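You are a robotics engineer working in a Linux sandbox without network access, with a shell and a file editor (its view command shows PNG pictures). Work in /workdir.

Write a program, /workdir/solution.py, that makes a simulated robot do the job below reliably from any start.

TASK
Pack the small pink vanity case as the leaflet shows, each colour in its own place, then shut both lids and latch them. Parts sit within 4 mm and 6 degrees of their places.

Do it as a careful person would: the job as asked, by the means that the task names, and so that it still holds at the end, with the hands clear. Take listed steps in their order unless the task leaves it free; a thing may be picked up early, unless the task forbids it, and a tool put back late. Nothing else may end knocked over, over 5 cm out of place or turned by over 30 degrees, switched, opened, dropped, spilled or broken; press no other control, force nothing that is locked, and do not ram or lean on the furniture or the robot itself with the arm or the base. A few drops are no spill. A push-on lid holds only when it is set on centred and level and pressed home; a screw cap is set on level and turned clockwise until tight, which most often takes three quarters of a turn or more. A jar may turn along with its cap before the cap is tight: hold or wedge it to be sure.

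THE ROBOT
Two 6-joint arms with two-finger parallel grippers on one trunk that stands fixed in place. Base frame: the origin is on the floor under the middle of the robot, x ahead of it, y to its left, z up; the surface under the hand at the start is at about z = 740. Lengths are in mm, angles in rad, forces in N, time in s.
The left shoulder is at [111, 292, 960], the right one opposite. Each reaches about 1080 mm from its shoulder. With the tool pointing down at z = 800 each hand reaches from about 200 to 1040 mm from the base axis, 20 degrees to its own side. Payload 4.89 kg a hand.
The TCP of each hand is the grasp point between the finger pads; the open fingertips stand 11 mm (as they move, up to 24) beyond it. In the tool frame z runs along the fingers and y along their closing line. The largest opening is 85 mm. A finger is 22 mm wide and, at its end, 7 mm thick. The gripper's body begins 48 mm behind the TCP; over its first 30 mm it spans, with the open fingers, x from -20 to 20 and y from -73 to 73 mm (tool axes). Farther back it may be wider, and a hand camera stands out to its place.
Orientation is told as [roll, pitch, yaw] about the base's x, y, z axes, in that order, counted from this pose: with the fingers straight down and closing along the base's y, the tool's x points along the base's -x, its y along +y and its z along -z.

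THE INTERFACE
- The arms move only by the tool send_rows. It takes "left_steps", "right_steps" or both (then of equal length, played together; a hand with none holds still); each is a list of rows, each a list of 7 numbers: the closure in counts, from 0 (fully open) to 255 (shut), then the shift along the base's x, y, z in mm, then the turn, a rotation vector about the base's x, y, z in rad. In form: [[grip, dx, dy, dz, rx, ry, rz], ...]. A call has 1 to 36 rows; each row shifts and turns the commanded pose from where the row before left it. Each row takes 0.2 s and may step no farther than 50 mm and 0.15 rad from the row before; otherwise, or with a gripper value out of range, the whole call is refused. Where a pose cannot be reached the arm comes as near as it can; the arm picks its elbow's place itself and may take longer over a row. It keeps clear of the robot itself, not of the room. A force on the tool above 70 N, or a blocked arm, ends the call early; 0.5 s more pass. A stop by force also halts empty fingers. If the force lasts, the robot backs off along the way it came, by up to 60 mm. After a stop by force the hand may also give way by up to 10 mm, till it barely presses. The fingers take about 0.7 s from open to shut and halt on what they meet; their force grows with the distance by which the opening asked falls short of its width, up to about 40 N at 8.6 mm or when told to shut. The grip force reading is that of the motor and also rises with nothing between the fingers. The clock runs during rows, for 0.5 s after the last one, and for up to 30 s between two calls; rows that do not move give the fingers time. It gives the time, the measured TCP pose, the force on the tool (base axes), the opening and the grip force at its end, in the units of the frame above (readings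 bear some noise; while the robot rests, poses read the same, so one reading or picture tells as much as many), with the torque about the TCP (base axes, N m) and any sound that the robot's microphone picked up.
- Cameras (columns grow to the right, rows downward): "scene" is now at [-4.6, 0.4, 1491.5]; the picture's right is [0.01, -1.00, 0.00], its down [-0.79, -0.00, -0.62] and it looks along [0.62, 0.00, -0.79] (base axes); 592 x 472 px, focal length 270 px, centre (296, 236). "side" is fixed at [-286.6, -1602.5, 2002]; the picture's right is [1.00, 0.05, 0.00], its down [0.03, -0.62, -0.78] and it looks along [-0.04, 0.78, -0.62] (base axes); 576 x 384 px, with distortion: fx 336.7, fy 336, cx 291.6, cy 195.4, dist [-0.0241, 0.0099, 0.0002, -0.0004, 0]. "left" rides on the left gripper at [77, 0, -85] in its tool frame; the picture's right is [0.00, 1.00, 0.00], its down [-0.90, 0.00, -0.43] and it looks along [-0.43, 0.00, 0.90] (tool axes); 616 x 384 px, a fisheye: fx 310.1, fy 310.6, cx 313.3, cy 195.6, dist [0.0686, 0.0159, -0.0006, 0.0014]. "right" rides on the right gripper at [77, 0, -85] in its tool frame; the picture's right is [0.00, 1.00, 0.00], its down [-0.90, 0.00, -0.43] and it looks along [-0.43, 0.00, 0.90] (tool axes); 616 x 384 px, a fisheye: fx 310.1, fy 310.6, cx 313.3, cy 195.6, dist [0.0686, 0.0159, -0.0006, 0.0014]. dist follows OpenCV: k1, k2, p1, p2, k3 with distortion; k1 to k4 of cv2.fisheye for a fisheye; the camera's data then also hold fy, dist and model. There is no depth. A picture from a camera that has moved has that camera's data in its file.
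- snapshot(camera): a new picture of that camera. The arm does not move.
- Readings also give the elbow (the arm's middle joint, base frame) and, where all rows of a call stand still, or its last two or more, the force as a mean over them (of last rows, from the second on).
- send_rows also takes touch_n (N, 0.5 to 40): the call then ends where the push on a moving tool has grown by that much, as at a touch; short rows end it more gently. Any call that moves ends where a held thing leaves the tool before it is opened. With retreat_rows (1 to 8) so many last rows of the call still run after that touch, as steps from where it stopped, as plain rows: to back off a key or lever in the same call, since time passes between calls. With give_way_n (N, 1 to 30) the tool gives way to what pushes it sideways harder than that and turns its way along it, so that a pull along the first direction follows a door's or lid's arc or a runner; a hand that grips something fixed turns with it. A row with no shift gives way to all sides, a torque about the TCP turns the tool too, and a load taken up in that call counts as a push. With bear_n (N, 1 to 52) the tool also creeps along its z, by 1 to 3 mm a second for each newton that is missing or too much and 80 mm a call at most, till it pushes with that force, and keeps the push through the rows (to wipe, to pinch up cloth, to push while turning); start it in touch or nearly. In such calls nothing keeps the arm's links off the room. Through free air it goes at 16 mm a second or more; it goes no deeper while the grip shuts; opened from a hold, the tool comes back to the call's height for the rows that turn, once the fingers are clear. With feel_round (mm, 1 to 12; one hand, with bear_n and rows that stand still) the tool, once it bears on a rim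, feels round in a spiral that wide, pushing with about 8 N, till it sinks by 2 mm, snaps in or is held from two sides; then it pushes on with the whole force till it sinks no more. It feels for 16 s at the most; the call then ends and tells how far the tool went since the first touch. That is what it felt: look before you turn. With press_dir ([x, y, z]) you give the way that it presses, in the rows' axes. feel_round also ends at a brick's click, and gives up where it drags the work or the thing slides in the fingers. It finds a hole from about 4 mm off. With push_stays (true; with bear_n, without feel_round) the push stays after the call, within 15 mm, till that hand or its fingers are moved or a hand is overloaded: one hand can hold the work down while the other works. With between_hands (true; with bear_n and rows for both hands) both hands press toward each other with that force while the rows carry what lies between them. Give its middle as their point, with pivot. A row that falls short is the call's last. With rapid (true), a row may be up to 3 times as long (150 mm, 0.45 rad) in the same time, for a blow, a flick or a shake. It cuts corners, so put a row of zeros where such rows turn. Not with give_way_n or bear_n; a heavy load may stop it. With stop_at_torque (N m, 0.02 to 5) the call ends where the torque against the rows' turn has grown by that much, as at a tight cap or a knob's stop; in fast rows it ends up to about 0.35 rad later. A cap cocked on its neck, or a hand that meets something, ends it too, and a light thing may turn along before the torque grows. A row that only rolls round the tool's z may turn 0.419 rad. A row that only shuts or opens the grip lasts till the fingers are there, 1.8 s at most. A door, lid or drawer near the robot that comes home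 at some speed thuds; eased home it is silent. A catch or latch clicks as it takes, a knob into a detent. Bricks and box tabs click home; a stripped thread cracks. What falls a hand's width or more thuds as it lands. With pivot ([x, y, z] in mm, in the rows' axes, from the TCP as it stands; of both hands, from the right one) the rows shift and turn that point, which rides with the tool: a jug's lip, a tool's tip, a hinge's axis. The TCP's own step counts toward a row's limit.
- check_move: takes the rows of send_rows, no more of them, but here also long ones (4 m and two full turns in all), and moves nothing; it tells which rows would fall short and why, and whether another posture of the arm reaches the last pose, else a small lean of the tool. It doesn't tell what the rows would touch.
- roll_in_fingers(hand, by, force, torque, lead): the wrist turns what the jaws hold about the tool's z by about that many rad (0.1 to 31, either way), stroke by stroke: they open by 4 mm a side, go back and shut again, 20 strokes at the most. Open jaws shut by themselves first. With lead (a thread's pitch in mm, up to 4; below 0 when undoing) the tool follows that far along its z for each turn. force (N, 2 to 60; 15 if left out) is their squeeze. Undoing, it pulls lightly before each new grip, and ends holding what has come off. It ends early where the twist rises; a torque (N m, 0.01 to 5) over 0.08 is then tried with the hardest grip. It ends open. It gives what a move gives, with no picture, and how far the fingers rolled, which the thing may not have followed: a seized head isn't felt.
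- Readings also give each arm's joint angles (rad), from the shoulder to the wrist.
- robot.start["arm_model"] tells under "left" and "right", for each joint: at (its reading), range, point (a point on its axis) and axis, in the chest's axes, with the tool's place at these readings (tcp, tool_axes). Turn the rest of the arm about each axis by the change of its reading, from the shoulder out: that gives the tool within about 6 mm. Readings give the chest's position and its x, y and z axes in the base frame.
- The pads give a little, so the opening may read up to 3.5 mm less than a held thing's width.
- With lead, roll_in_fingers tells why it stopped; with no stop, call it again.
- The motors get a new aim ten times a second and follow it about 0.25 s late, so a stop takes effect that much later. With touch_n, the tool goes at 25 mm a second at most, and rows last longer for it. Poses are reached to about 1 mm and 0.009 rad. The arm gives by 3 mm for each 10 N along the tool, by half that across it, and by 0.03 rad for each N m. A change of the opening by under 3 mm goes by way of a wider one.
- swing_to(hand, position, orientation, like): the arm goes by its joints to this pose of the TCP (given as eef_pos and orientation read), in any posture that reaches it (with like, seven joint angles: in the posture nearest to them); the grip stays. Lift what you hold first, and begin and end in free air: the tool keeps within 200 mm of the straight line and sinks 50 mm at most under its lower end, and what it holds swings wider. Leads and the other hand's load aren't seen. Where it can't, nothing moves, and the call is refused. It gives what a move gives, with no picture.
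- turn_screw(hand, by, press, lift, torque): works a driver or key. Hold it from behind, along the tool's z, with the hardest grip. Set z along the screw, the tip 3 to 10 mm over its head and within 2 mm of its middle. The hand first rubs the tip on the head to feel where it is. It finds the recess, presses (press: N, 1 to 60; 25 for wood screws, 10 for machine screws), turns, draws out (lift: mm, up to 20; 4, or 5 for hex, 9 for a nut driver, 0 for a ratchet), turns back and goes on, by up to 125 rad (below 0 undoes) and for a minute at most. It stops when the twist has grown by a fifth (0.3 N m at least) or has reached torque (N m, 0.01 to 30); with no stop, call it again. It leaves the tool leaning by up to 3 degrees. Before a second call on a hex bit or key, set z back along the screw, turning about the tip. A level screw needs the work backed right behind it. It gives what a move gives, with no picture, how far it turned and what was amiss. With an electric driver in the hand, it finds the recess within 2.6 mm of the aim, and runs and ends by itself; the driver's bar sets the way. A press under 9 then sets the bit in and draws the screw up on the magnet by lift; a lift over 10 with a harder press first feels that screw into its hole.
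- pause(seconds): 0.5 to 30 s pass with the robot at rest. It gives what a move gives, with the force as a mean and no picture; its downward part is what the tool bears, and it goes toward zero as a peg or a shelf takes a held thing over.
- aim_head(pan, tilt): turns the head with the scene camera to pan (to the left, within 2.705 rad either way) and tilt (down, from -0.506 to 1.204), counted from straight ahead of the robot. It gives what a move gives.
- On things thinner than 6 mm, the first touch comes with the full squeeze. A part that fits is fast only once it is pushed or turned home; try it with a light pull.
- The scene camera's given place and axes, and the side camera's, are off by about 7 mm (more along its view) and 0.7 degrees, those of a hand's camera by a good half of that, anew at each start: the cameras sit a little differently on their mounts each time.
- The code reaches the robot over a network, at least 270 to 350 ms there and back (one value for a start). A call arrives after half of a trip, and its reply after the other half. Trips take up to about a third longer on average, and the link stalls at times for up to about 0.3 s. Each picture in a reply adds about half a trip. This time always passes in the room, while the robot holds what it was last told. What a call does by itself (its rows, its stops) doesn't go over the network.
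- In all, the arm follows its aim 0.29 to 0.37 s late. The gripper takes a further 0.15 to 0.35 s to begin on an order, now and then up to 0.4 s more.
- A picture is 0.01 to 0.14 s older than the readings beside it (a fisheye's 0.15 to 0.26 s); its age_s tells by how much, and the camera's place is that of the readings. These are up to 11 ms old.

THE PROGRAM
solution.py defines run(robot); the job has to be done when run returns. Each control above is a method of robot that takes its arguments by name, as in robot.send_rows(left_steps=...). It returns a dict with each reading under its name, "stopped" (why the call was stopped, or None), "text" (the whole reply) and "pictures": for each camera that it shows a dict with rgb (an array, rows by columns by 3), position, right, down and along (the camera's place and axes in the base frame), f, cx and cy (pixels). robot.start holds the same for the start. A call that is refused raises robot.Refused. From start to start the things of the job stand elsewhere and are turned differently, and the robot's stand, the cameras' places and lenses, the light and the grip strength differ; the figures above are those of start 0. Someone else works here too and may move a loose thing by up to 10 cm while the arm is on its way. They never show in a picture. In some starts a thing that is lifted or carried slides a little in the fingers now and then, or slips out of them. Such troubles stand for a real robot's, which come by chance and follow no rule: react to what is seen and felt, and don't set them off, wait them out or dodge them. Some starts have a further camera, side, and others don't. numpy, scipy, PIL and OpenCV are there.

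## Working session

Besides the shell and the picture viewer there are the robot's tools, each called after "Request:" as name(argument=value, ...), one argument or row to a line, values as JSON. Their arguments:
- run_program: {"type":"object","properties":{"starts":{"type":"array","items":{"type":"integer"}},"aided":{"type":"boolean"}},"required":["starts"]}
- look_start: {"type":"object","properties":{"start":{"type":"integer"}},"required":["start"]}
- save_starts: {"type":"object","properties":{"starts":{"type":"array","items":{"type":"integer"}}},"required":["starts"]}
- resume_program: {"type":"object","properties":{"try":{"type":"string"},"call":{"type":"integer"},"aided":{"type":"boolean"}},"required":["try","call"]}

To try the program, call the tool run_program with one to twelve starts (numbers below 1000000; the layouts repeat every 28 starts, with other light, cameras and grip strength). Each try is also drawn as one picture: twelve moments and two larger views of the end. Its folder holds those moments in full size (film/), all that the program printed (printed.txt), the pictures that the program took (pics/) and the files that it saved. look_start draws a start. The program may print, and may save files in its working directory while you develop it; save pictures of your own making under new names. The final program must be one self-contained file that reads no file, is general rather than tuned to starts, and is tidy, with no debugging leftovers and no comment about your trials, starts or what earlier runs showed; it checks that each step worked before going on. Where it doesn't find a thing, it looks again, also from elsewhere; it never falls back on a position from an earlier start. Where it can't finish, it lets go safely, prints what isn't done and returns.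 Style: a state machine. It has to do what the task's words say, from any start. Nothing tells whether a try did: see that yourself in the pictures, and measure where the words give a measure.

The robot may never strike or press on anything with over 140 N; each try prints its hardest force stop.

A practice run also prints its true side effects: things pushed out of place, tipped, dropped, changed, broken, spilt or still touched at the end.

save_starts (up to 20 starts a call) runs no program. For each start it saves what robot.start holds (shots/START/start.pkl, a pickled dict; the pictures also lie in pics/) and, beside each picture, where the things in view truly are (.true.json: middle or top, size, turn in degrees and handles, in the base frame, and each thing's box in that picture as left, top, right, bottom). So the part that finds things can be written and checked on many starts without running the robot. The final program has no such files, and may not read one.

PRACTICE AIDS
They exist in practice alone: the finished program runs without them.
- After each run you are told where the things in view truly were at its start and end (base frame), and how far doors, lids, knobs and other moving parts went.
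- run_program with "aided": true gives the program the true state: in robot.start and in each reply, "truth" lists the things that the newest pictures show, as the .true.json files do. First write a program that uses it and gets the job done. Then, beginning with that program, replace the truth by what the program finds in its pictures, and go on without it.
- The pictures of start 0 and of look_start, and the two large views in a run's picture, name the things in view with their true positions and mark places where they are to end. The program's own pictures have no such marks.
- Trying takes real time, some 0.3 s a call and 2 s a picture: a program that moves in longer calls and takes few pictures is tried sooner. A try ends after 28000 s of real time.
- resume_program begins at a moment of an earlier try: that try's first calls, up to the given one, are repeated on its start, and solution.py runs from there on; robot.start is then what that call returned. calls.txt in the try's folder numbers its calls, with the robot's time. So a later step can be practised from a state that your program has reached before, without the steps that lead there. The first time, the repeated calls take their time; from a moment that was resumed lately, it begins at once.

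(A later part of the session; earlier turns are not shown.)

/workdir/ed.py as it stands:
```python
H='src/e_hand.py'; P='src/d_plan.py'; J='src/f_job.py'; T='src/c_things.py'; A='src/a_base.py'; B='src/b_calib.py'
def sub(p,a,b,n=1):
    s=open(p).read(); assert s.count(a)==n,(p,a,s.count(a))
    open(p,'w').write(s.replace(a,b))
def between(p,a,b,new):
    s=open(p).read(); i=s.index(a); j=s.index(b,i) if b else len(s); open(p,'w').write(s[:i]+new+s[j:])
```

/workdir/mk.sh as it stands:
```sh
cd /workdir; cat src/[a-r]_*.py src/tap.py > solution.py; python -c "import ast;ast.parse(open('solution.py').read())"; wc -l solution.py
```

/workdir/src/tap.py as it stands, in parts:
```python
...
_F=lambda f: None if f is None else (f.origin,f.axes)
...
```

```bash
cd /workdir && sh mk.sh; cat runs/023_start45/dev.txt | cut -c1-200
```

```text
1679 solution.py
[0 1177] == choose lilac box
[0 1177] == swing_lid lilac box
[2 1190] swung [-0.13  0.55  0.06] [-0.2, 0.3, 0.8]
[3 1192] == choose lilac box
[3 1192] plan lilac box 0 0.00 0.01 8.59 72 [ 0.  0. 15.]
[3 1192] == approach lilac box
[6 1197] hover lilac box at [  8.4 340.6 755.2] ERR [ 0.4 -0.4 -0.8] tilt 0.8/0 dyaw -0.3 0.67 [-1.64  0.57 -0.79]
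[6 1197] others []
[7 1203] == lift lilac box
[8 1206] grip 51.70 [-0.26  0.57 -0.8 ]
[9 1208] == carry lilac box
[11 1212] == measure lilac box
[13 1212] fits [0.74 0.74 0.74] -3.61
[13 1212] nominal lilac box at [-59.1  42.5 874.3] ERR [ 1.9 -0.5  0.3] tilt 0.1/0 dyaw 0.0
[13 1212] held lilac box at [-60.1  42.5 874.2] ERR [ 0.9 -0.5  0.2] tilt 0.1/0 dyaw 0.0 [1.01 0.   0.11] -0.18 51.70
[13 1212] == enter lilac box
[14 1216] == seat lilac box
[15 1219] STOP stopped in row 13 (left hand): the force on the tool changed by as much as was asked; the commanded pose now l
[15 1219] seat [0. 0. 0.] [-0.23  0.18 -0.21]
[15 1219] == release lilac box
[19 1226] == check lilac box
[21 1228] sits lilac box at [-59.   43.6 842.3] ERR [0.  0.6 0.3] tilt 0.0/0 dyaw 0.0 0.80 [-1.28  1.02 -0.  ] 1
[21 1228] == choose lilac box
[21 1228] == inspect lilac box
[27 1241] sits green box at [ 58.6  41.9 842.3] ERR [ 0.6 -0.1  0.3] tilt 0.0/0 dyaw 0.0 0.76 [ 0.89 -0.71 -0.  ] 3
[27 1241] sits lemon box at [ 56.4 -42.  842.3] ERR [0.4 0.  0.3] tilt 0.0/0 dyaw -0.1 0.89 [-1.31  0.6  -0.  ] 3
[27 1241] sits lilac box at [-59.   43.3 842.3] ERR [0.  0.3 0.3] tilt 0.0/0 dyaw 0.1 0.82 [-1.26  0.75 -0.  ] 3
[27 1241] sits white box at [-57.5 -41.4 842.3] ERR [ 0.5 -0.4  0.3] tilt 0.0/0 dyaw -0.0 0.82 [ 0.2  1.2 -0. ] 3
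[27 1241] == choose lilac box
[27 1241] == shut_lid lilac box
[32 1264] STOP stopped in row 12 (left hand): the force on the tool changed by as much as was asked; the commanded pose now l
[32 1264] lid [  0.3  13.7 901.6]
[33 1266] == shut_lid lilac box
[39 1289] STOP stopped in row 10 (right hand): the force on the tool changed by as much as was asked; the commanded pose now 
[39 1289] lid [  0.8 -13.3 901.9]
[40 1291] == latch lilac box
[43 1302] STOP stopped in row 15 (right hand): the force on the tool changed by as much as was asked; the commanded pose now 
[43 1302] heard: click
[43 1302] latch [ 74.7  13.5 914.7] True
[44 1305] == latch lilac box
[47 1316] STOP stopped in row 13 (right hand): the force on the tool changed by as much as was asked; the commanded pose now 
[47 1316] heard: click
[47 1316] latch [-74.3  13.9 914.8] True
[48 1318] == clear_away lilac box
```

Request:
run_program(
  starts=[62,63,64,65,66,67,68,69,70,71,72,73],
)

```text
start 62: the program crashed; ended at 0 s after 0 calls; force stops 0; side effects: none; picture: runs/024_start62/film.png
truly, at the start (base frame, mm): case divider middle [746.0, -317.0, 776.0], turned -90.0 degrees; case divider middle [784.0, -317.0, 776.0], turned -90.0 degrees; matte lip colour middle [516.0, 557.0, 776.0], turned 130.0 degrees; matte lip colour middle [504.0, 371.0, 782.0], turned 12.0 degrees; matte lip colour middle [443.0, 243.0, 776.0], turned 167.0 degrees; matte lip colour middle [477.0, 495.0, 776.0], turned -137.0 degrees; nail lacquer middle [601.0, 524.0, 776.0], turned -14.0 degrees; nail lacquer middle [440.0, 366.0, 776.0], turned -130.0 degrees; nail lacquer middle [547.0, 399.0, 782.0], turned -173.0 degrees; skin tint middle [484.0, 430.0, 782.0], turned 38.0 degrees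; skin tint middle [481.0, 304.0, 782.0], turned -48.0 degrees; small lift-out tray middle [636.0, -363.0, 766.0], turned -180.0 degrees; wispy lash box middle [790.0, 466.0, 755.0], turned 103.0 degrees; cotton pad box middle [633.0, 423.0, 756.0], turned 94.0 degrees; brow palette middle [743.0, 269.0, 756.0], turned -90.0 degrees; hoop earring box middle [589.0, 243.0, 756.0], turned 52.0 degrees
truly, at the end (base frame, mm): case divider middle [746.0, -317.0, 776.0], turned -90.0 degrees; case divider middle [784.0, -317.0, 776.0], turned -90.0 degrees; matte lip colour middle [516.0, 557.0, 776.0], turned 130.0 degrees; matte lip colour middle [504.0, 371.0, 782.0], turned 12.0 degrees; matte lip colour middle [443.0, 243.0, 776.0], turned 167.0 degrees; matte lip colour middle [477.0, 495.0, 776.0], turned -137.0 degrees; nail lacquer middle [601.0, 524.0, 776.0], turned -14.0 degrees; nail lacquer middle [440.0, 366.0, 776.0], turned -130.0 degrees; nail lacquer middle [547.0, 399.0, 782.0], turned -173.0 degrees; skin tint middle [484.0, 430.0, 782.0], turned 38.0 degrees; skin tint middle [481.0, 304.0, 782.0], turned -48.0 degrees; small lift-out tray middle [636.0, -363.0, 766.0], turned -180.0 degrees; wispy lash box middle [790.0, 466.0, 755.0], turned 103.0 degrees; cotton pad box middle [633.0, 423.0, 756.0], turned 94.0 degrees; brow palette middle [743.0, 269.0, 756.0], turned -90.0 degrees; hoop earring box middle [589.0, 243.0, 756.0], turned 52.0 degrees
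Traceback (most recent call last):
  File "solution.py", line 1677, in run
    try: _run(_LOG)
         ~~~~^^^^^^
  File "solution.py", line 1613, in run
    Packer(robot).run()
    ~~~~~~~~~~~~~~~~~^^
  File "solution.py", line 1148, in run
    dev("==", state.__name__, self.thing.name if self.thing else "")
    ~~~^^^^^^^^^^^^^^^^^^^^^^^^^^^^^^^^^^^^^^^^^^^^^^^^^^^^^^^^^^^^^
  File "solution.py", line 1648, in dev
    import sys; _pk.dump((_LOG.n,a[1],_state(sys._getframe(1).f_locals['self'])),_LOG.st); _LOG.st.flush()
                                      ~~~~~~^^^^^^^^^^^^^^^^^^^^^^^^^^^^^^^^^^^
  File "solution.py", line 1636, in _state
    hand=p.hand.side,foot=_F(p.leaflet[-1].frame),to_close=list(p.to_close),thing=ix(p.thing),held=_F(p.held),goal=_F(p.goal),target='place' if p.thing and p.target is p.thing.place else _F(p.target),inspected=p.inspected,lids=dict(p.lid_angles),
                             ~~~~~~~~~^^^^
IndexError: list index out of range

start 63: the program crashed; ended at 0 s after 0 calls; force stops 0; side effects: none; picture: runs/024_start63/film.png
truly, at the start (base frame, mm): case divider middle [596.0, -417.0, 776.0], turned -90.0 degrees; case divider middle [634.0, -417.0, 776.0], turned -90.0 degrees; matte lip colour middle [633.0, 245.0, 782.0], turned -34.0 degrees; matte lip colour middle [326.0, 238.0, 782.0], turned 153.0 degrees; matte lip colour middle [325.0, -142.0, 782.0], turned -88.0 degrees; matte lip colour middle [575.0, 167.0, 782.0], turned -47.0 degrees; nail lacquer middle [288.0, 143.0, 776.0], turned -126.0 degrees; nail lacquer middle [413.0, 219.0, 782.0], turned -174.0 degrees; nail lacquer middle [448.0, 460.0, 776.0], turned -139.0 degrees; skin tint middle [500.0, 261.0, 782.0], turned -157.0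 degrees; skin tint middle [521.0, 125.0, 782.0], turned 179.0 degrees; small lift-out tray middle [394.0, -436.0, 766.0], turned -13.0 degrees; wispy lash box middle [633.0, 398.0, 753.0], turned 146.0 degrees; cotton pad box middle [568.0, 280.0, 756.0], turned -6.0 degrees; brow palette middle [785.0, 131.0, 750.0], turned -104.0 degrees; hoop earring box middle [336.0, 387.0, 753.0], turned 127.0 degrees
truly, at the end (base frame, mm): case divider middle [596.0, -417.0, 776.0], turned -90.0 degrees; case divider middle [634.0, -417.0, 776.0], turned -90.0 degrees; matte lip colour middle [633.0, 245.0, 782.0], turned -34.0 degrees; matte lip colour middle [326.0, 238.0, 782.0], turned 153.0 degrees; matte lip colour middle [325.0, -142.0, 782.0], turned -88.0 degrees; matte lip colour middle [575.0, 167.0, 782.0], turned -47.0 degrees; nail lacquer middle [288.0, 143.0, 776.0], turned -126.0 degrees; nail lacquer middle [413.0, 219.0, 782.0], turned -174.0 degrees; nail lacquer middle [448.0, 460.0, 776.0], turned -139.0 degrees; skin tint middle [500.0, 261.0, 782.0], turned -157.0 degrees; skin tint middle [521.0, 125.0, 782.0], turned 179.0 degrees; small lift-out tray middle [394.0, -436.0, 766.0], turned -13.0 degrees; wispy lash box middle [633.0, 398.0, 753.0], turned 146.0 degrees; cotton pad box middle [568.0, 280.0, 756.0], turned -6.0 degrees; brow palette middle [785.0, 131.0, 750.0], turned -104.0 degrees; hoop earring box middle [336.0, 387.0, 753.0], turned 127.0 degrees
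Traceback (most recent call last):
  File "solution.py", line 1677, in run
    try: _run(_LOG)
         ~~~~^^^^^^
  File "solution.py", line 1613, in run
    Packer(robot).run()
    ~~~~~~~~~~~~~~~~~^^
  File "solution.py", line 1148, in run
    dev("==", state.__name__, self.thing.name if self.thing else "")
    ~~~^^^^^^^^^^^^^^^^^^^^^^^^^^^^^^^^^^^^^^^^^^^^^^^^^^^^^^^^^^^^^
  File "solution.py", line 1648, in dev
    import sys; _pk.dump((_LOG.n,a[1],_state(sys._getframe(1).f_locals['self'])),_LOG.st); _LOG.st.flush()
                                      ~~~~~~^^^^^^^^^^^^^^^^^^^^^^^^^^^^^^^^^^^
  File "solution.py", line 1636, in _state
    hand=p.hand.side,foot=_F(p.leaflet[-1].frame),to_close=list(p.to_close),thing=ix(p.thing),held=_F(p.held),goal=_F(p.goal),target='place' if p.thing and p.target is p.thing.place else _F(p.target),inspected=p.inspected,lids=dict(p.lid_angles),
                             ~~~~~~~~~^^^^
IndexError: list index out of range

start 64: the program crashed; ended at 0 s after 0 calls; force stops 0; side effects: none; picture: runs/024_start64/film.png
truly, at the start (base frame, mm): case divider middle [696.0, -367.0, 776.0], turned -90.0 degrees; case divider middle [734.0, -367.0, 776.0], turned -90.0 degrees; matte lip colour middle [495.0, 298.0, 782.0], turned -128.0 degrees; matte lip colour middle [534.0, 357.0, 782.0], turned 166.0 degrees; matte lip colour middle [425.0, 458.0, 776.0], turned -164.0 degrees; matte lip colour middle [657.0, 307.0, 782.0], turned 99.0 degrees; nail lacquer middle [652.0, 436.0, 776.0], turned -69.0 degrees; nail lacquer middle [586.0, 164.0, 782.0], turned 7.0 degrees; nail lacquer middle [712.0, 307.0, 782.0], turned -135.0 degrees; skin tint middle [588.0, 453.0, 776.0], turned -124.0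 degrees; skin tint middle [494.0, 431.0, 776.0], turned -173.0 degrees; small lift-out tray middle [493.0, -348.0, 766.0], turned -8.0 degrees; wispy lash box middle [628.0, 362.0, 756.0], turned -86.0 degrees; cotton pad box middle [873.0, 382.0, 750.0], turned 160.0 degrees; brow palette middle [725.0, 243.0, 756.0], turned -96.0 degrees; hoop earring box middle [420.0, 324.0, 756.0], turned 99.0 degrees
truly, at the end (base frame, mm): case divider middle [696.0, -367.0, 776.0], turned -90.0 degrees; case divider middle [734.0, -367.0, 776.0], turned -90.0 degrees; matte lip colour middle [495.0, 298.0, 782.0], turned -128.0 degrees; matte lip colour middle [534.0, 357.0, 782.0], turned 166.0 degrees; matte lip colour middle [425.0, 458.0, 776.0], turned -164.0 degrees; matte lip colour middle [657.0, 307.0, 782.0], turned 99.0 degrees; nail lacquer middle [652.0, 436.0, 776.0], turned -69.0 degrees; nail lacquer middle [586.0, 164.0, 782.0], turned 7.0 degrees; nail lacquer middle [712.0, 307.0, 782.0], turned -135.0 degrees; skin tint middle [588.0, 453.0, 776.0], turned -124.0 degrees; skin tint middle [494.0, 431.0, 776.0], turned -173.0 degrees; small lift-out tray middle [493.0, -348.0, 766.0], turned -8.0 degrees; wispy lash box middle [628.0, 362.0, 756.0], turned -86.0 degrees; cotton pad box middle [873.0, 382.0, 750.0], turned 160.0 degrees; brow palette middle [725.0, 243.0, 756.0], turned -96.0 degrees; hoop earring box middle [420.0, 324.0, 756.0], turned 99.0 degrees
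Traceback (most recent call last):
  File "solution.py", line 1677, in run
    try: _run(_LOG)
         ~~~~^^^^^^
  File "solution.py", line 1613, in run
    Packer(robot).run()
    ~~~~~~~~~~~~~~~~~^^
  File "solution.py", line 1148, in run
    dev("==", state.__name__, self.thing.name if self.thing else "")
    ~~~^^^^^^^^^^^^^^^^^^^^^^^^^^^^^^^^^^^^^^^^^^^^^^^^^^^^^^^^^^^^^
  File "solution.py", line 1648, in dev
    import sys; _pk.dump((_LOG.n,a[1],_state(sys._getframe(1).f_locals['self'])),_LOG.st); _LOG.st.flush()
                                      ~~~~~~^^^^^^^^^^^^^^^^^^^^^^^^^^^^^^^^^^^
  File "solution.py", line 1636, in _state
    hand=p.hand.side,foot=_F(p.leaflet[-1].frame),to_close=list(p.to_close),thing=ix(p.thing),held=_F(p.held),goal=_F(p.goal),target='place' if p.thing and p.target is p.thing.place else _F(p.target),inspected=p.inspected,lids=dict(p.lid_angles),
                             ~~~~~~~~~^^^^
IndexError: list index out of range

start 65: the program crashed; ended at 0 s after 0 calls; force stops 0; side effects: none; picture: runs/024_start65/film.png
truly, at the start (base frame, mm): case divider middle [596.0, -317.0, 776.0], turned -90.0 degrees; case divider middle [634.0, -317.0, 776.0], turned -90.0 degrees; matte lip colour middle [331.0, 257.0, 782.0], turned 166.0 degrees; matte lip colour middle [520.0, 378.0, 782.0], turned 9.0 degrees; matte lip colour middle [294.0, 340.0, 776.0], turned 104.0 degrees; matte lip colour middle [338.0, 505.0, 776.0], turned -171.0 degrees; nail lacquer middle [442.0, 538.0, 776.0], turned 142.0 degrees; nail lacquer middle [388.0, 489.0, 776.0], turned -1.0 degrees; nail lacquer middle [374.0, 234.0, 782.0], turned -170.0 degrees; skin tint middle [475.0, 350.0, 782.0], turned -90.0 degrees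; skin tint middle [716.0, 361.0, 758.0], turned 84.0 degrees; small lift-out tray middle [417.0, -275.0, 766.0], turned 81.0 degrees; wispy lash box middle [738.0, 274.0, 750.0], turned 36.0 degrees; cotton pad box middle [624.0, 492.0, 750.0], turned -88.0 degrees; brow palette middle [595.0, 316.0, 756.0], turned 0.0 degrees; hoop earring box middle [437.0, 291.0, 756.0], turned 94.0 degrees
truly, at the end (base frame, mm): case divider middle [596.0, -317.0, 776.0], turned -90.0 degrees; case divider middle [634.0, -317.0, 776.0], turned -90.0 degrees; matte lip colour middle [331.0, 257.0, 782.0], turned 166.0 degrees; matte lip colour middle [520.0, 378.0, 782.0], turned 9.0 degrees; matte lip colour middle [294.0, 340.0, 776.0], turned 104.0 degrees; matte lip colour middle [338.0, 505.0, 776.0], turned -171.0 degrees; nail lacquer middle [442.0, 538.0, 776.0], turned 142.0 degrees; nail lacquer middle [388.0, 489.0, 776.0], turned -1.0 degrees; nail lacquer middle [374.0, 234.0, 782.0], turned -170.0 degrees; skin tint middle [475.0, 350.0, 782.0], turned -90.0 degrees; skin tint middle [716.0, 361.0, 758.0], turned 84.0 degrees; small lift-out tray middle [417.0, -275.0, 766.0], turned 81.0 degrees; wispy lash box middle [738.0, 274.0, 750.0], turned 36.0 degrees; cotton pad box middle [624.0, 492.0, 750.0], turned -88.0 degrees; brow palette middle [595.0, 316.0, 756.0], turned 0.0 degrees; hoop earring box middle [437.0, 291.0, 756.0], turned 94.0 degrees
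Traceback (most recent call last):
  File "solution.py", line 1677, in run
    try: _run(_LOG)
         ~~~~^^^^^^
  File "solution.py", line 1613, in run
    Packer(robot).run()
    ~~~~~~~~~~~~~~~~~^^
  File "solution.py", line 1148, in run
    dev("==", state.__name__, self.thing.name if self.thing else "")
    ~~~^^^^^^^^^^^^^^^^^^^^^^^^^^^^^^^^^^^^^^^^^^^^^^^^^^^^^^^^^^^^^
  File "solution.py", line 1648, in dev
    import sys; _pk.dump((_LOG.n,a[1],_state(sys._getframe(1).f_locals['self'])),_LOG.st); _LOG.st.flush()
                                      ~~~~~~^^^^^^^^^^^^^^^^^^^^^^^^^^^^^^^^^^^
  File "solution.py", line 1636, in _state
    hand=p.hand.side,foot=_F(p.leaflet[-1].frame),to_close=list(p.to_close),thing=ix(p.thing),held=_F(p.held),goal=_F(p.goal),target='place' if p.thing and p.target is p.thing.place else _F(p.target),inspected=p.inspected,lids=dict(p.lid_angles),
                             ~~~~~~~~~^^^^
IndexError: list index out of range

start 66: the program crashed; ended at 0 s after 0 calls; force stops 0; side effects: none; picture: runs/024_start66/film.png
truly, at the start (base frame, mm): case divider middle [696.0, -417.0, 776.0], turned -90.0 degrees; case divider middle [734.0, -417.0, 776.0], turned -90.0 degrees; matte lip colour middle [488.0, 219.0, 782.0], turned -15.0 degrees; matte lip colour middle [440.0, 391.0, 751.0], turned 180.0 degrees; matte lip colour middle [456.0, 450.0, 776.0], turned 20.0 degrees; matte lip colour middle [538.0, 235.0, 782.0], turned -48.0 degrees; nail lacquer middle [416.0, 254.0, 782.0], turned -22.0 degrees; nail lacquer middle [424.0, 47.0, 782.0], turned 142.0 degrees; nail lacquer middle [655.0, 403.0, 776.0], turned 36.0 degrees; skin tint middle [749.0, 236.0, 782.0], turned 154.0 degrees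; skin tint middle [648.0, 247.0, 782.0], turned -48.0 degrees; small lift-out tray middle [565.0, -436.0, 766.0], turned -179.0 degrees; wispy lash box middle [693.0, 323.0, 756.0], turned -90.0 degrees; cotton pad box middle [878.0, 264.0, 750.0], turned 159.0 degrees; brow palette middle [570.0, 445.0, 750.0], turned -14.0 degrees; hoop earring box middle [583.0, 171.0, 756.0], turned -90.0 degrees
truly, at the end (base frame, mm): case divider middle [696.0, -417.0, 776.0], turned -90.0 degrees; case divider middle [734.0, -417.0, 776.0], turned -90.0 degrees; matte lip colour middle [488.0, 219.0, 782.0], turned -15.0 degrees; matte lip colour middle [440.0, 391.0, 751.0], turned 180.0 degrees; matte lip colour middle [456.0, 450.0, 776.0], turned 20.0 degrees; matte lip colour middle [538.0, 235.0, 782.0], turned -48.0 degrees; nail lacquer middle [416.0, 254.0, 782.0], turned -22.0 degrees; nail lacquer middle [424.0, 47.0, 782.0], turned 142.0 degrees; nail lacquer middle [655.0, 403.0, 776.0], turned 36.0 degrees; skin tint middle [749.0, 236.0, 782.0], turned 154.0 degrees; skin tint middle [648.0, 247.0, 782.0], turned -48.0 degrees; small lift-out tray middle [565.0, -436.0, 766.0], turned -179.0 degrees; wispy lash box middle [693.0, 323.0, 756.0], turned -90.0 degrees; cotton pad box middle [878.0, 264.0, 750.0], turned 159.0 degrees; brow palette middle [570.0, 445.0, 750.0], turned -14.0 degrees; hoop earring box middle [583.0, 171.0, 756.0], turned -90.0 degrees
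Traceback (most recent call last):
  File "solution.py", line 1677, in run
    try: _run(_LOG)
         ~~~~^^^^^^
  File "solution.py", line 1613, in run
    Packer(robot).run()
    ~~~~~~~~~~~~~~~~~^^
  File "solution.py", line 1148, in run
    dev("==", state.__name__, self.thing.name if self.thing else "")
    ~~~^^^^^^^^^^^^^^^^^^^^^^^^^^^^^^^^^^^^^^^^^^^^^^^^^^^^^^^^^^^^^
  File "solution.py", line 1648, in dev
    import sys; _pk.dump((_LOG.n,a[1],_state(sys._getframe(1).f_locals['self'])),_LOG.st); _LOG.st.flush()
                                      ~~~~~~^^^^^^^^^^^^^^^^^^^^^^^^^^^^^^^^^^^
  File "solution.py", line 1636, in _state
    hand=p.hand.side,foot=_F(p.leaflet[-1].frame),to_close=list(p.to_close),thing=ix(p.thing),held=_F(p.held),goal=_F(p.goal),target='place' if p.thing and p.target is p.thing.place else _F(p.target),inspected=p.inspected,lids=dict(p.lid_angles),
                             ~~~~~~~~~^^^^
IndexError: list index out of range

start 67: the program crashed; ended at 0 s after 0 calls; force stops 0; side effects: none; picture: runs/024_start67/film.png
truly, at the start (base frame, mm): case divider middle [696.0, -367.0, 776.0], turned -90.0 degrees; case divider middle [734.0, -367.0, 776.0], turned -90.0 degrees; matte lip colour middle [647.0, 296.0, 782.0], turned 155.0 degrees; matte lip colour middle [592.0, 283.0, 782.0], turned 155.0 degrees; matte lip colour middle [416.0, -5.0, 782.0], turned 134.0 degrees; matte lip colour middle [497.0, 273.0, 782.0], turned -161.0 degrees; nail lacquer middle [592.0, 332.0, 782.0], turned 24.0 degrees; nail lacquer middle [458.0, 404.0, 782.0], turned -108.0 degrees; nail lacquer middle [587.0, 467.0, 754.0], turned -1.0 degrees; skin tint middle [537.0, 475.0, 776.0], turned -57.0 degrees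; skin tint middle [745.0, 290.0, 782.0], turned -41.0 degrees; small lift-out tray middle [538.0, -367.0, 766.0], turned -90.0 degrees; wispy lash box middle [693.0, 373.0, 756.0], turned -90.0 degrees; cotton pad box middle [786.0, 385.0, 753.0], turned 168.0 degrees; brow palette middle [712.0, 215.0, 756.0], turned -86.0 degrees; hoop earring box middle [583.0, 221.0, 756.0], turned -90.0 degrees
truly, at the end (base frame, mm): case divider middle [696.0, -367.0, 776.0], turned -90.0 degrees; case divider middle [734.0, -367.0, 776.0], turned -90.0 degrees; matte lip colour middle [647.0, 296.0, 782.0], turned 155.0 degrees; matte lip colour middle [592.0, 283.0, 782.0], turned 155.0 degrees; matte lip colour middle [416.0, -5.0, 782.0], turned 134.0 degrees; matte lip colour middle [497.0, 273.0, 782.0], turned -161.0 degrees; nail lacquer middle [592.0, 332.0, 782.0], turned 24.0 degrees; nail lacquer middle [458.0, 404.0, 782.0], turned -108.0 degrees; nail lacquer middle [587.0, 467.0, 754.0], turned -1.0 degrees; skin tint middle [537.0, 475.0, 776.0], turned -57.0 degrees; skin tint middle [745.0, 290.0, 782.0], turned -41.0 degrees; small lift-out tray middle [538.0, -367.0, 766.0], turned -90.0 degrees; wispy lash box middle [693.0, 373.0, 756.0], turned -90.0 degrees; cotton pad box middle [786.0, 385.0, 753.0], turned 168.0 degrees; brow palette middle [712.0, 215.0, 756.0], turned -86.0 degrees; hoop earring box middle [583.0, 221.0, 756.0], turned -90.0 degrees
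Traceback (most recent call last):
  File "solution.py", line 1677, in run
    try: _run(_LOG)
         ~~~~^^^^^^
  File "solution.py", line 1613, in run
    Packer(robot).run()
    ~~~~~~~~~~~~~~~~~^^
  File "solution.py", line 1148, in run
    dev("==", state.__name__, self.thing.name if self.thing else "")
    ~~~^^^^^^^^^^^^^^^^^^^^^^^^^^^^^^^^^^^^^^^^^^^^^^^^^^^^^^^^^^^^^
  File "solution.py", line 1648, in dev
    import sys; _pk.dump((_LOG.n,a[1],_state(sys._getframe(1).f_locals['self'])),_LOG.st); _LOG.st.flush()
                                      ~~~~~~^^^^^^^^^^^^^^^^^^^^^^^^^^^^^^^^^^^
  File "solution.py", line 1636, in _state
    hand=p.hand.side,foot=_F(p.leaflet[-1].frame),to_close=list(p.to_close),thing=ix(p.thing),held=_F(p.held),goal=_F(p.goal),target='place' if p.thing and p.target is p.thing.place else _F(p.target),inspected=p.inspected,lids=dict(p.lid_angles),
                             ~~~~~~~~~^^^^
IndexError: list index out of range

start 68: the program crashed; ended at 0 s after 0 calls; force stops 0; side effects: none; picture: runs/024_start68/film.png
truly, at the start (base frame, mm): case divider middle [646.0, -317.0, 776.0], turned -90.0 degrees; case divider middle [684.0, -317.0, 776.0], turned -90.0 degrees; matte lip colour middle [439.0, 507.0, 776.0], turned -89.0 degrees; matte lip colour middle [536.0, 498.0, 776.0], turned -41.0 degrees; matte lip colour middle [369.0, -9.0, 782.0], turned 60.0 degrees; matte lip colour middle [583.0, 402.0, 782.0], turned -28.0 degrees; nail lacquer middle [366.0, 237.0, 782.0], turned 68.0 degrees; nail lacquer middle [511.0, 255.0, 782.0], turned -135.0 degrees; nail lacquer middle [366.0, 492.0, 776.0], turned -82.0 degrees; skin tint middle [445.0, 335.0, 782.0], turned -107.0 degrees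; skin tint middle [487.0, 415.0, 782.0], turned -99.0 degrees; small lift-out tray middle [479.0, -348.0, 766.0], turned 179.0 degrees; wispy lash box middle [722.0, 520.0, 750.0], turned -138.0 degrees; cotton pad box middle [643.0, 346.0, 756.0], turned -90.0 degrees; brow palette middle [623.0, 233.0, 756.0], turned -78.0 degrees; hoop earring box middle [748.0, 319.0, 750.0], turned -100.0 degrees
truly, at the end (base frame, mm): case divider middle [646.0, -317.0, 776.0], turned -90.0 degrees; case divider middle [684.0, -317.0, 776.0], turned -90.0 degrees; matte lip colour middle [439.0, 507.0, 776.0], turned -89.0 degrees; matte lip colour middle [536.0, 498.0, 776.0], turned -41.0 degrees; matte lip colour middle [369.0, -9.0, 782.0], turned 60.0 degrees; matte lip colour middle [583.0, 402.0, 782.0], turned -28.0 degrees; nail lacquer middle [366.0, 237.0, 782.0], turned 68.0 degrees; nail lacquer middle [511.0, 255.0, 782.0], turned -135.0 degrees; nail lacquer middle [366.0, 492.0, 776.0], turned -82.0 degrees; skin tint middle [445.0, 335.0, 782.0], turned -107.0 degrees; skin tint middle [487.0, 415.0, 782.0], turned -99.0 degrees; small lift-out tray middle [479.0, -348.0, 766.0], turned 179.0 degrees; wispy lash box middle [722.0, 520.0, 750.0], turned -138.0 degrees; cotton pad box middle [643.0, 346.0, 756.0], turned -90.0 degrees; brow palette middle [623.0, 233.0, 756.0], turned -78.0 degrees; hoop earring box middle [748.0, 319.0, 750.0], turned -100.0 degrees
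Traceback (most recent call last):
  File "solution.py", line 1677, in run
    try: _run(_LOG)
         ~~~~^^^^^^
  File "solution.py", line 1613, in run
    Packer(robot).run()
    ~~~~~~~~~~~~~~~~~^^
  File "solution.py", line 1148, in run
    dev("==", state.__name__, self.thing.name if self.thing else "")
    ~~~^^^^^^^^^^^^^^^^^^^^^^^^^^^^^^^^^^^^^^^^^^^^^^^^^^^^^^^^^^^^^
  File "solution.py", line 1648, in dev
    import sys; _pk.dump((_LOG.n,a[1],_state(sys._getframe(1).f_locals['self'])),_LOG.st); _LOG.st.flush()
                                      ~~~~~~^^^^^^^^^^^^^^^^^^^^^^^^^^^^^^^^^^^
  File "solution.py", line 1636, in _state
    hand=p.hand.side,foot=_F(p.leaflet[-1].frame),to_close=list(p.to_close),thing=ix(p.thing),held=_F(p.held),goal=_F(p.goal),target='place' if p.thing and p.target is p.thing.place else _F(p.target),inspected=p.inspected,lids=dict(p.lid_angles),
                             ~~~~~~~~~^^^^
IndexError: list index out of range

start 69: the program crashed; ended at 0 s after 0 calls; force stops 0; side effects: none; picture: runs/024_start69/film.png
truly, at the start (base frame, mm): case divider middle [596.0, -417.0, 776.0], turned -90.0 degrees; case divider middle [634.0, -417.0, 776.0], turned -90.0 degrees; matte lip colour middle [292.0, -106.0, 776.0], turned 1.0 degrees; matte lip colour middle [329.0, 98.0, 782.0], turned -132.0 degrees; matte lip colour middle [400.0, 419.0, 776.0], turned -29.0 degrees; matte lip colour middle [542.0, 396.0, 751.0], turned 6.0 degrees; nail lacquer middle [452.0, 438.0, 776.0], turned 93.0 degrees; nail lacquer middle [510.0, 397.0, 776.0], turned 178.0 degrees; nail lacquer middle [375.0, 330.0, 782.0], turned -10.0 degrees; skin tint middle [697.0, 346.0, 776.0], turned 127.0 degrees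; skin tint middle [391.0, 173.0, 782.0], turned 91.0 degrees; small lift-out tray middle [440.0, -472.0, 766.0], turned -72.0 degrees; wispy lash box middle [569.0, 293.0, 756.0], turned 5.0 degrees; cotton pad box middle [747.0, 209.0, 750.0], turned -2.0 degrees; brow palette middle [602.0, 181.0, 756.0], turned 158.0 degrees; hoop earring box middle [478.0, 139.0, 756.0], turned -64.0 degrees
truly, at the end (base frame, mm): case divider middle [596.0, -417.0, 776.0], turned -90.0 degrees; case divider middle [634.0, -417.0, 776.0], turned -90.0 degrees; matte lip colour middle [292.0, -106.0, 776.0], turned 1.0 degrees; matte lip colour middle [329.0, 98.0, 782.0], turned -132.0 degrees; matte lip colour middle [400.0, 419.0, 776.0], turned -29.0 degrees; matte lip colour middle [542.0, 396.0, 751.0], turned 6.0 degrees; nail lacquer middle [452.0, 438.0, 776.0], turned 93.0 degrees; nail lacquer middle [510.0, 397.0, 776.0], turned 178.0 degrees; nail lacquer middle [375.0, 330.0, 782.0], turned -10.0 degrees; skin tint middle [697.0, 346.0, 776.0], turned 127.0 degrees; skin tint middle [391.0, 173.0, 782.0], turned 91.0 degrees; small lift-out tray middle [440.0, -472.0, 766.0], turned -72.0 degrees; wispy lash box middle [569.0, 293.0, 756.0], turned 5.0 degrees; cotton pad box middle [747.0, 209.0, 750.0], turned -2.0 degrees; brow palette middle [602.0, 181.0, 756.0], turned 158.0 degrees; hoop earring box middle [478.0, 139.0, 756.0], turned -64.0 degrees
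Traceback (most recent call last):
  File "solution.py", line 1677, in run
    try: _run(_LOG)
         ~~~~^^^^^^
  File "solution.py", line 1613, in run
    Packer(robot).run()
    ~~~~~~~~~~~~~~~~~^^
  File "solution.py", line 1148, in run
    dev("==", state.__name__, self.thing.name if self.thing else "")
    ~~~^^^^^^^^^^^^^^^^^^^^^^^^^^^^^^^^^^^^^^^^^^^^^^^^^^^^^^^^^^^^^
  File "solution.py", line 1648, in dev
    import sys; _pk.dump((_LOG.n,a[1],_state(sys._getframe(1).f_locals['self'])),_LOG.st); _LOG.st.flush()
                                      ~~~~~~^^^^^^^^^^^^^^^^^^^^^^^^^^^^^^^^^^^
  File "solution.py", line 1636, in _state
    hand=p.hand.side,foot=_F(p.leaflet[-1].frame),to_close=list(p.to_close),thing=ix(p.thing),held=_F(p.held),goal=_F(p.goal),target='place' if p.thing and p.target is p.thing.place else _F(p.target),inspected=p.inspected,lids=dict(p.lid_angles),
                             ~~~~~~~~~^^^^
IndexError: list index out of range

start 70: the program crashed; ended at 0 s after 0 calls; force stops 0; side effects: none; picture: runs/024_start70/film.png
truly, at the start (base frame, mm): case divider middle [596.0, -467.0, 776.0], turned -90.0 degrees; case divider middle [634.0, -467.0, 776.0], turned -90.0 degrees; matte lip colour middle [401.0, 202.0, 782.0], turned -21.0 degrees; matte lip colour middle [460.0, 262.0, 782.0], turned -42.0 degrees; matte lip colour middle [601.0, 101.0, 782.0], turned 112.0 degrees; matte lip colour middle [329.0, 102.0, 782.0], turned -175.0 degrees; nail lacquer middle [394.0, 68.0, 782.0], turned 79.0 degrees; nail lacquer middle [412.0, 143.0, 782.0], turned 62.0 degrees; nail lacquer middle [331.0, -12.0, 782.0], turned 134.0 degrees; skin tint middle [377.0, 367.0, 776.0], turned 29.0 degrees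; skin tint middle [475.0, 370.0, 757.0], turned -3.0 degrees; small lift-out tray middle [421.0, -457.0, 766.0], turned 13.0 degrees; wispy lash box middle [648.0, 373.0, 750.0], turned -83.0 degrees; cotton pad box middle [593.0, 196.0, 756.0], turned -90.0 degrees; brow palette middle [503.0, 104.0, 756.0], turned -45.0 degrees; hoop earring box middle [720.0, 182.0, 750.0], turned -56.0 degrees
truly, at the end (base frame, mm): case divider middle [596.0, -467.0, 776.0], turned -90.0 degrees; case divider middle [634.0, -467.0, 776.0], turned -90.0 degrees; matte lip colour middle [401.0, 202.0, 782.0], turned -21.0 degrees; matte lip colour middle [460.0, 262.0, 782.0], turned -42.0 degrees; matte lip colour middle [601.0, 101.0, 782.0], turned 112.0 degrees; matte lip colour middle [329.0, 102.0, 782.0], turned -175.0 degrees; nail lacquer middle [394.0, 68.0, 782.0], turned 79.0 degrees; nail lacquer middle [412.0, 143.0, 782.0], turned 62.0 degrees; nail lacquer middle [331.0, -12.0, 782.0], turned 134.0 degrees; skin tint middle [377.0, 367.0, 776.0], turned 29.0 degrees; skin tint middle [475.0, 370.0, 757.0], turned -3.0 degrees; small lift-out tray middle [421.0, -457.0, 766.0], turned 13.0 degrees; wispy lash box middle [648.0, 373.0, 750.0], turned -83.0 degrees; cotton pad box middle [593.0, 196.0, 756.0], turned -90.0 degrees; brow palette middle [503.0, 104.0, 756.0], turned -45.0 degrees; hoop earring box middle [720.0, 182.0, 750.0], turned -56.0 degrees
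Traceback (most recent call last):
  File "solution.py", line 1677, in run
    try: _run(_LOG)
         ~~~~^^^^^^
  File "solution.py", line 1613, in run
    Packer(robot).run()
    ~~~~~~~~~~~~~~~~~^^
  File "solution.py", line 1148, in run
    dev("==", state.__name__, self.thing.name if self.thing else "")
    ~~~^^^^^^^^^^^^^^^^^^^^^^^^^^^^^^^^^^^^^^^^^^^^^^^^^^^^^^^^^^^^^
  File "solution.py", line 1648, in dev
    import sys; _pk.dump((_LOG.n,a[1],_state(sys._getframe(1).f_locals['self'])),_LOG.st); _LOG.st.flush()
                                      ~~~~~~^^^^^^^^^^^^^^^^^^^^^^^^^^^^^^^^^^^
  File "solution.py", line 1636, in _state
    hand=p.hand.side,foot=_F(p.leaflet[-1].frame),to_close=list(p.to_close),thing=ix(p.thing),held=_F(p.held),goal=_F(p.goal),target='place' if p.thing and p.target is p.thing.place else _F(p.target),inspected=p.inspected,lids=dict(p.lid_angles),
                             ~~~~~~~~~^^^^
IndexError: list index out of range

start 71: the program crashed; ended at 0 s after 0 calls; force stops 0; side effects: none; picture: runs/024_start71/film.png
truly, at the start (base frame, mm): case divider middle [646.0, -367.0, 776.0], turned -90.0 degrees; case divider middle [684.0, -367.0, 776.0], turned -90.0 degrees; matte lip colour middle [438.0, 470.0, 776.0], turned -19.0 degrees; matte lip colour middle [391.0, 466.0, 776.0], turned -2.0 degrees; matte lip colour middle [342.0, 408.0, 776.0], turned -162.0 degrees; matte lip colour middle [577.0, 182.0, 782.0], turned 79.0 degrees; nail lacquer middle [553.0, 334.0, 782.0], turned -147.0 degrees; nail lacquer middle [616.0, 354.0, 782.0], turned 18.0 degrees; nail lacquer middle [462.0, 519.0, 754.0], turned 35.0 degrees; skin tint middle [739.0, 444.0, 776.0], turned -107.0 degrees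; skin tint middle [516.0, 449.0, 757.0], turned 170.0 degrees; small lift-out tray middle [488.0, -367.0, 766.0], turned -90.0 degrees; wispy lash box middle [836.0, 331.0, 750.0], turned 70.0 degrees; cotton pad box middle [643.0, 296.0, 756.0], turned -90.0 degrees; brow palette middle [715.0, 220.0, 755.0], turned -100.0 degrees; hoop earring box middle [488.0, 284.0, 756.0], turned -175.0 degrees
truly, at the end (base frame, mm): case divider middle [646.0, -367.0, 776.0], turned -90.0 degrees; case divider middle [684.0, -367.0, 776.0], turned -90.0 degrees; matte lip colour middle [438.0, 470.0, 776.0], turned -19.0 degrees; matte lip colour middle [391.0, 466.0, 776.0], turned -2.0 degrees; matte lip colour middle [342.0, 408.0, 776.0], turned -162.0 degrees; matte lip colour middle [577.0, 182.0, 782.0], turned 79.0 degrees; nail lacquer middle [553.0, 334.0, 782.0], turned -147.0 degrees; nail lacquer middle [616.0, 354.0, 782.0], turned 18.0 degrees; nail lacquer middle [462.0, 519.0, 754.0], turned 35.0 degrees; skin tint middle [739.0, 444.0, 776.0], turned -107.0 degrees; skin tint middle [516.0, 449.0, 757.0], turned 170.0 degrees; small lift-out tray middle [488.0, -367.0, 766.0], turned -90.0 degrees; wispy lash box middle [836.0, 331.0, 750.0], turned 70.0 degrees; cotton pad box middle [643.0, 296.0, 756.0], turned -90.0 degrees; brow palette middle [715.0, 220.0, 755.0], turned -100.0 degrees; hoop earring box middle [488.0, 284.0, 756.0], turned -175.0 degrees
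Traceback (most recent call last):
  File "solution.py", line 1677, in run
    try: _run(_LOG)
         ~~~~^^^^^^
  File "solution.py", line 1613, in run
    Packer(robot).run()
    ~~~~~~~~~~~~~~~~~^^
  File "solution.py", line 1148, in run
    dev("==", state.__name__, self.thing.name if self.thing else "")
    ~~~^^^^^^^^^^^^^^^^^^^^^^^^^^^^^^^^^^^^^^^^^^^^^^^^^^^^^^^^^^^^^
  File "solution.py", line 1648, in dev
    import sys; _pk.dump((_LOG.n,a[1],_state(sys._getframe(1).f_locals['self'])),_LOG.st); _LOG.st.flush()
                                      ~~~~~~^^^^^^^^^^^^^^^^^^^^^^^^^^^^^^^^^^^
  File "solution.py", line 1636, in _state
    hand=p.hand.side,foot=_F(p.leaflet[-1].frame),to_close=list(p.to_close),thing=ix(p.thing),held=_F(p.held),goal=_F(p.goal),target='place' if p.thing and p.target is p.thing.place else _F(p.target),inspected=p.inspected,lids=dict(p.lid_angles),
                             ~~~~~~~~~^^^^
IndexError: list index out of range

start 72: the program crashed; ended at 0 s after 0 calls; force stops 0; side effects: none; picture: runs/024_start72/film.png
truly, at the start (base frame, mm): case divider middle [596.0, -317.0, 776.0], turned -90.0 degrees; case divider middle [634.0, -317.0, 776.0], turned -90.0 degrees; matte lip colour middle [619.0, 242.0, 782.0], turned 58.0 degrees; matte lip colour middle [512.0, 347.0, 782.0], turned -5.0 degrees; matte lip colour middle [638.0, 401.0, 782.0], turned 129.0 degrees; matte lip colour middle [300.0, 357.0, 776.0], turned 83.0 degrees; nail lacquer middle [389.0, 333.0, 782.0], turned -124.0 degrees; nail lacquer middle [398.0, 543.0, 776.0], turned -97.0 degrees; nail lacquer middle [315.0, 506.0, 776.0], turned 9.0 degrees; skin tint middle [797.0, 445.0, 776.0], turned -104.0 degrees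; skin tint middle [409.0, 236.0, 782.0], turned 142.0 degrees; small lift-out tray middle [430.0, -381.0, 766.0], turned 7.0 degrees; wispy lash box middle [567.0, 474.0, 754.0], turned -64.0 degrees; cotton pad box middle [593.0, 346.0, 756.0], turned -90.0 degrees; brow palette middle [812.0, 232.0, 750.0], turned 90.0 degrees; hoop earring box middle [510.0, 236.0, 756.0], turned -76.0 degrees
truly, at the end (base frame, mm): case divider middle [596.0, -317.0, 776.0], turned -90.0 degrees; case divider middle [634.0, -317.0, 776.0], turned -90.0 degrees; matte lip colour middle [619.0, 242.0, 782.0], turned 58.0 degrees; matte lip colour middle [512.0, 347.0, 782.0], turned -5.0 degrees; matte lip colour middle [638.0, 401.0, 782.0], turned 129.0 degrees; matte lip colour middle [300.0, 357.0, 776.0], turned 83.0 degrees; nail lacquer middle [389.0, 333.0, 782.0], turned -124.0 degrees; nail lacquer middle [398.0, 543.0, 776.0], turned -97.0 degrees; nail lacquer middle [315.0, 506.0, 776.0], turned 9.0 degrees; skin tint middle [797.0, 445.0, 776.0], turned -104.0 degrees; skin tint middle [409.0, 236.0, 782.0], turned 142.0 degrees; small lift-out tray middle [430.0, -381.0, 766.0], turned 7.0 degrees; wispy lash box middle [567.0, 474.0, 754.0], turned -64.0 degrees; cotton pad box middle [593.0, 346.0, 756.0], turned -90.0 degrees; brow palette middle [812.0, 232.0, 750.0], turned 90.0 degrees; hoop earring box middle [510.0, 236.0, 756.0], turned -76.0 degrees
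Traceback (most recent call last):
  File "solution.py", line 1677, in run
    try: _run(_LOG)
         ~~~~^^^^^^
  File "solution.py", line 1613, in run
    Packer(robot).run()
    ~~~~~~~~~~~~~~~~~^^
  File "solution.py", line 1148, in run
    dev("==", state.__name__, self.thing.name if self.thing else "")
    ~~~^^^^^^^^^^^^^^^^^^^^^^^^^^^^^^^^^^^^^^^^^^^^^^^^^^^^^^^^^^^^^
  File "solution.py", line 1648, in dev
    import sys; _pk.dump((_LOG.n,a[1],_state(sys._getframe(1).f_locals['self'])),_LOG.st); _LOG.st.flush()
                                      ~~~~~~^^^^^^^^^^^^^^^^^^^^^^^^^^^^^^^^^^^
  File "solution.py", line 1636, in _state
    hand=p.hand.side,foot=_F(p.leaflet[-1].frame),to_close=list(p.to_close),thing=ix(p.thing),held=_F(p.held),goal=_F(p.goal),target='place' if p.thing and p.target is p.thing.place else _F(p.target),inspected=p.inspected,lids=dict(p.lid_angles),
                             ~~~~~~~~~^^^^
IndexError: list index out of range

start 73: the program crashed; ended at 0 s after 0 calls; force stops 0; side effects: none; picture: runs/024_start73/film.png
truly, at the start (base frame, mm): case divider middle [546.0, -367.0, 776.0], turned -90.0 degrees; case divider middle [584.0, -367.0, 776.0], turned -90.0 degrees; matte lip colour middle [482.0, 474.0, 776.0], turned -99.0 degrees; matte lip colour middle [387.0, 347.0, 782.0], turned 134.0 degrees; matte lip colour middle [309.0, 447.0, 751.0], turned 174.0 degrees; matte lip colour middle [646.0, 224.0, 751.0], turned -90.0 degrees; nail lacquer middle [246.0, 217.0, 776.0], turned 44.0 degrees; nail lacquer middle [421.0, 470.0, 776.0], turned 157.0 degrees; nail lacquer middle [399.0, 287.0, 782.0], turned 103.0 degrees; skin tint middle [633.0, 313.0, 776.0], turned -170.0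 degrees; skin tint middle [290.0, 97.0, 782.0], turned 2.0 degrees; small lift-out tray middle [395.0, -404.0, 766.0], turned -98.0 degrees; wispy lash box middle [595.0, 431.0, 754.0], turned 38.0 degrees; cotton pad box middle [513.0, 322.0, 756.0], turned 103.0 degrees; brow palette middle [457.0, 197.0, 756.0], turned -173.0 degrees; hoop earring box middle [365.0, 174.0, 756.0], turned 75.0 degrees
truly, at the end (base frame, mm): case divider middle [546.0, -367.0, 776.0], turned -90.0 degrees; case divider middle [584.0, -367.0, 776.0], turned -90.0 degrees; matte lip colour middle [482.0, 474.0, 776.0], turned -99.0 degrees; matte lip colour middle [387.0, 347.0, 782.0], turned 134.0 degrees; matte lip colour middle [309.0, 447.0, 751.0], turned 174.0 degrees; matte lip colour middle [646.0, 224.0, 751.0], turned -90.0 degrees; nail lacquer middle [246.0, 217.0, 776.0], turned 44.0 degrees; nail lacquer middle [421.0, 470.0, 776.0], turned 157.0 degrees; nail lacquer middle [399.0, 287.0, 782.0], turned 103.0 degrees; skin tint middle [633.0, 313.0, 776.0], turned -170.0 degrees; skin tint middle [290.0, 97.0, 782.0], turned 2.0 degrees; small lift-out tray middle [395.0, -404.0, 766.0], turned -98.0 degrees; wispy lash box middle [595.0, 431.0, 754.0], turned 38.0 degrees; cotton pad box middle [513.0, 322.0, 756.0], turned 103.0 degrees; brow palette middle [457.0, 197.0, 756.0], turned -173.0 degrees; hoop earring box middle [365.0, 174.0, 756.0], turned 75.0 degrees
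Traceback (most recent call last):
  File "solution.py", line 1677, in run
    try: _run(_LOG)
         ~~~~^^^^^^
  File "solution.py", line 1613, in run
    Packer(robot).run()
    ~~~~~~~~~~~~~~~~~^^
  File "solution.py", line 1148, in run
    dev("==", state.__name__, self.thing.name if self.thing else "")
    ~~~^^^^^^^^^^^^^^^^^^^^^^^^^^^^^^^^^^^^^^^^^^^^^^^^^^^^^^^^^^^^^
  File "solution.py", line 1648, in dev
    import sys; _pk.dump((_LOG.n,a[1],_state(sys._getframe(1).f_locals['self'])),_LOG.st); _LOG.st.flush()
                                      ~~~~~~^^^^^^^^^^^^^^^^^^^^^^^^^^^^^^^^^^^
  File "solution.py", line 1636, in _state
    hand=p.hand.side,foot=_F(p.leaflet[-1].frame),to_close=list(p.to_close),thing=ix(p.thing),held=_F(p.held),goal=_F(p.goal),target='place' if p.thing and p.target is p.thing.place else _F(p.target),inspected=p.inspected,lids=dict(p.lid_angles),
                             ~~~~~~~~~^^^^
IndexError: list index out of range
```

```bash
cd /workdir && python - <<'E'
from ed import *
sub('src/tap.py',"foot=_F(p.leaflet[-1].frame)","foot=_F(p.leaflet[-1].frame) if p.leaflet else None")
E
sh mk.sh; rm -rf runs/024_*; df -h . | tail -1
```

```text
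1679 solution.py
/dev/vda        252G  4.1G   78G   6% /
```

Request:
run_program(
  starts=[90],
)

```text
start 90: the program ran to its end; ended at 954 s after 417 calls; force stops 0; side effects: none; picture: runs/025_start90/film.png
truly, at the start (base frame, mm): case divider middle [746.0, -317.0, 776.0], turned -90.0 degrees; case divider middle [784.0, -317.0, 776.0], turned -90.0 degrees; matte lip colour middle [516.0, 557.0, 776.0], turned 130.0 degrees; matte lip colour middle [504.0, 371.0, 782.0], turned 12.0 degrees; matte lip colour middle [443.0, 243.0, 776.0], turned 167.0 degrees; matte lip colour middle [477.0, 495.0, 776.0], turned -137.0 degrees; nail lacquer middle [601.0, 524.0, 776.0], turned -14.0 degrees; nail lacquer middle [440.0, 366.0, 776.0], turned -130.0 degrees; nail lacquer middle [547.0, 399.0, 782.0], turned -173.0 degrees; skin tint middle [484.0, 430.0, 782.0], turned 38.0 degrees; skin tint middle [481.0, 304.0, 782.0], turned -48.0 degrees; small lift-out tray middle [636.0, -363.0, 766.0], turned -180.0 degrees; wispy lash box middle [790.0, 466.0, 755.0], turned 103.0 degrees; cotton pad box middle [633.0, 423.0, 756.0], turned 94.0 degrees; brow palette middle [743.0, 269.0, 756.0], turned -90.0 degrees; hoop earring box middle [589.0, 243.0, 756.0], turned 52.0 degrees
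truly, at the end (base frame, mm): case divider middle [673.0, 6.0, 781.0], turned 90.0 degrees; case divider middle [593.0, 6.0, 781.0], turned 90.0 degrees; matte lip colour middle [713.0, -16.0, 787.0], turned 167.0 degrees; nail lacquer middle [634.0, 6.0, 787.0], turned -144.0 degrees; nail lacquer middle [633.0, -51.0, 787.0], turned 82.0 degrees; skin tint middle [553.0, 45.0, 787.0], turned 22.0 degrees; skin tint middle [552.0, -35.0, 787.0], turned -48.0 degrees; small lift-out tray middle [633.0, 6.0, 849.0], turned -90.0 degrees; wispy lash box middle [690.0, 47.0, 842.0], turned 90.0 degrees; cotton pad box middle [575.0, -37.0, 842.0], turned 90.0 degrees; brow palette middle [576.0, 47.0, 842.0], turned -91.0 degrees; hoop earring box middle [689.0, -38.0, 842.0], turned 90.0 degrees; vanity case plain lid middle [633.0, 63.0, 870.0], turned to -0.0 degrees (shut 0.0, open 135.0); vanity case handle lid middle [633.0, -51.0, 871.0], turned to -0.0 degrees (shut 0.0, open 135.0); vanity case front latch middle [558.0, 9.0, 887.0], turned to -0.0 degrees (shut 0.0, open 120.0); vanity case rear latch middle [708.0, 9.0, 887.0], turned to -0.0 degrees (shut 0.0, open 120.0)
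truly, parts that move: vanity case plain lid turns from 0 (shut) to 135 (open) degrees: -0 at the start, -0 to -0 on the way, -0 at the end; vanity case handle lid turns from 0 (shut) to 135 (open) degrees: -0 at the start, -0 to -0 on the way, -0 at the end; vanity case front latch turns from 0 (shut) to 120 (open) degrees: -0 at the start, -0 to -0 on the way, -0 at the end; vanity case rear latch turns from 0 (shut) to 120 (open) degrees: -0 at the start, -0 to -0 on the way, -0 at the end
The case is packed, shut and latched.
```

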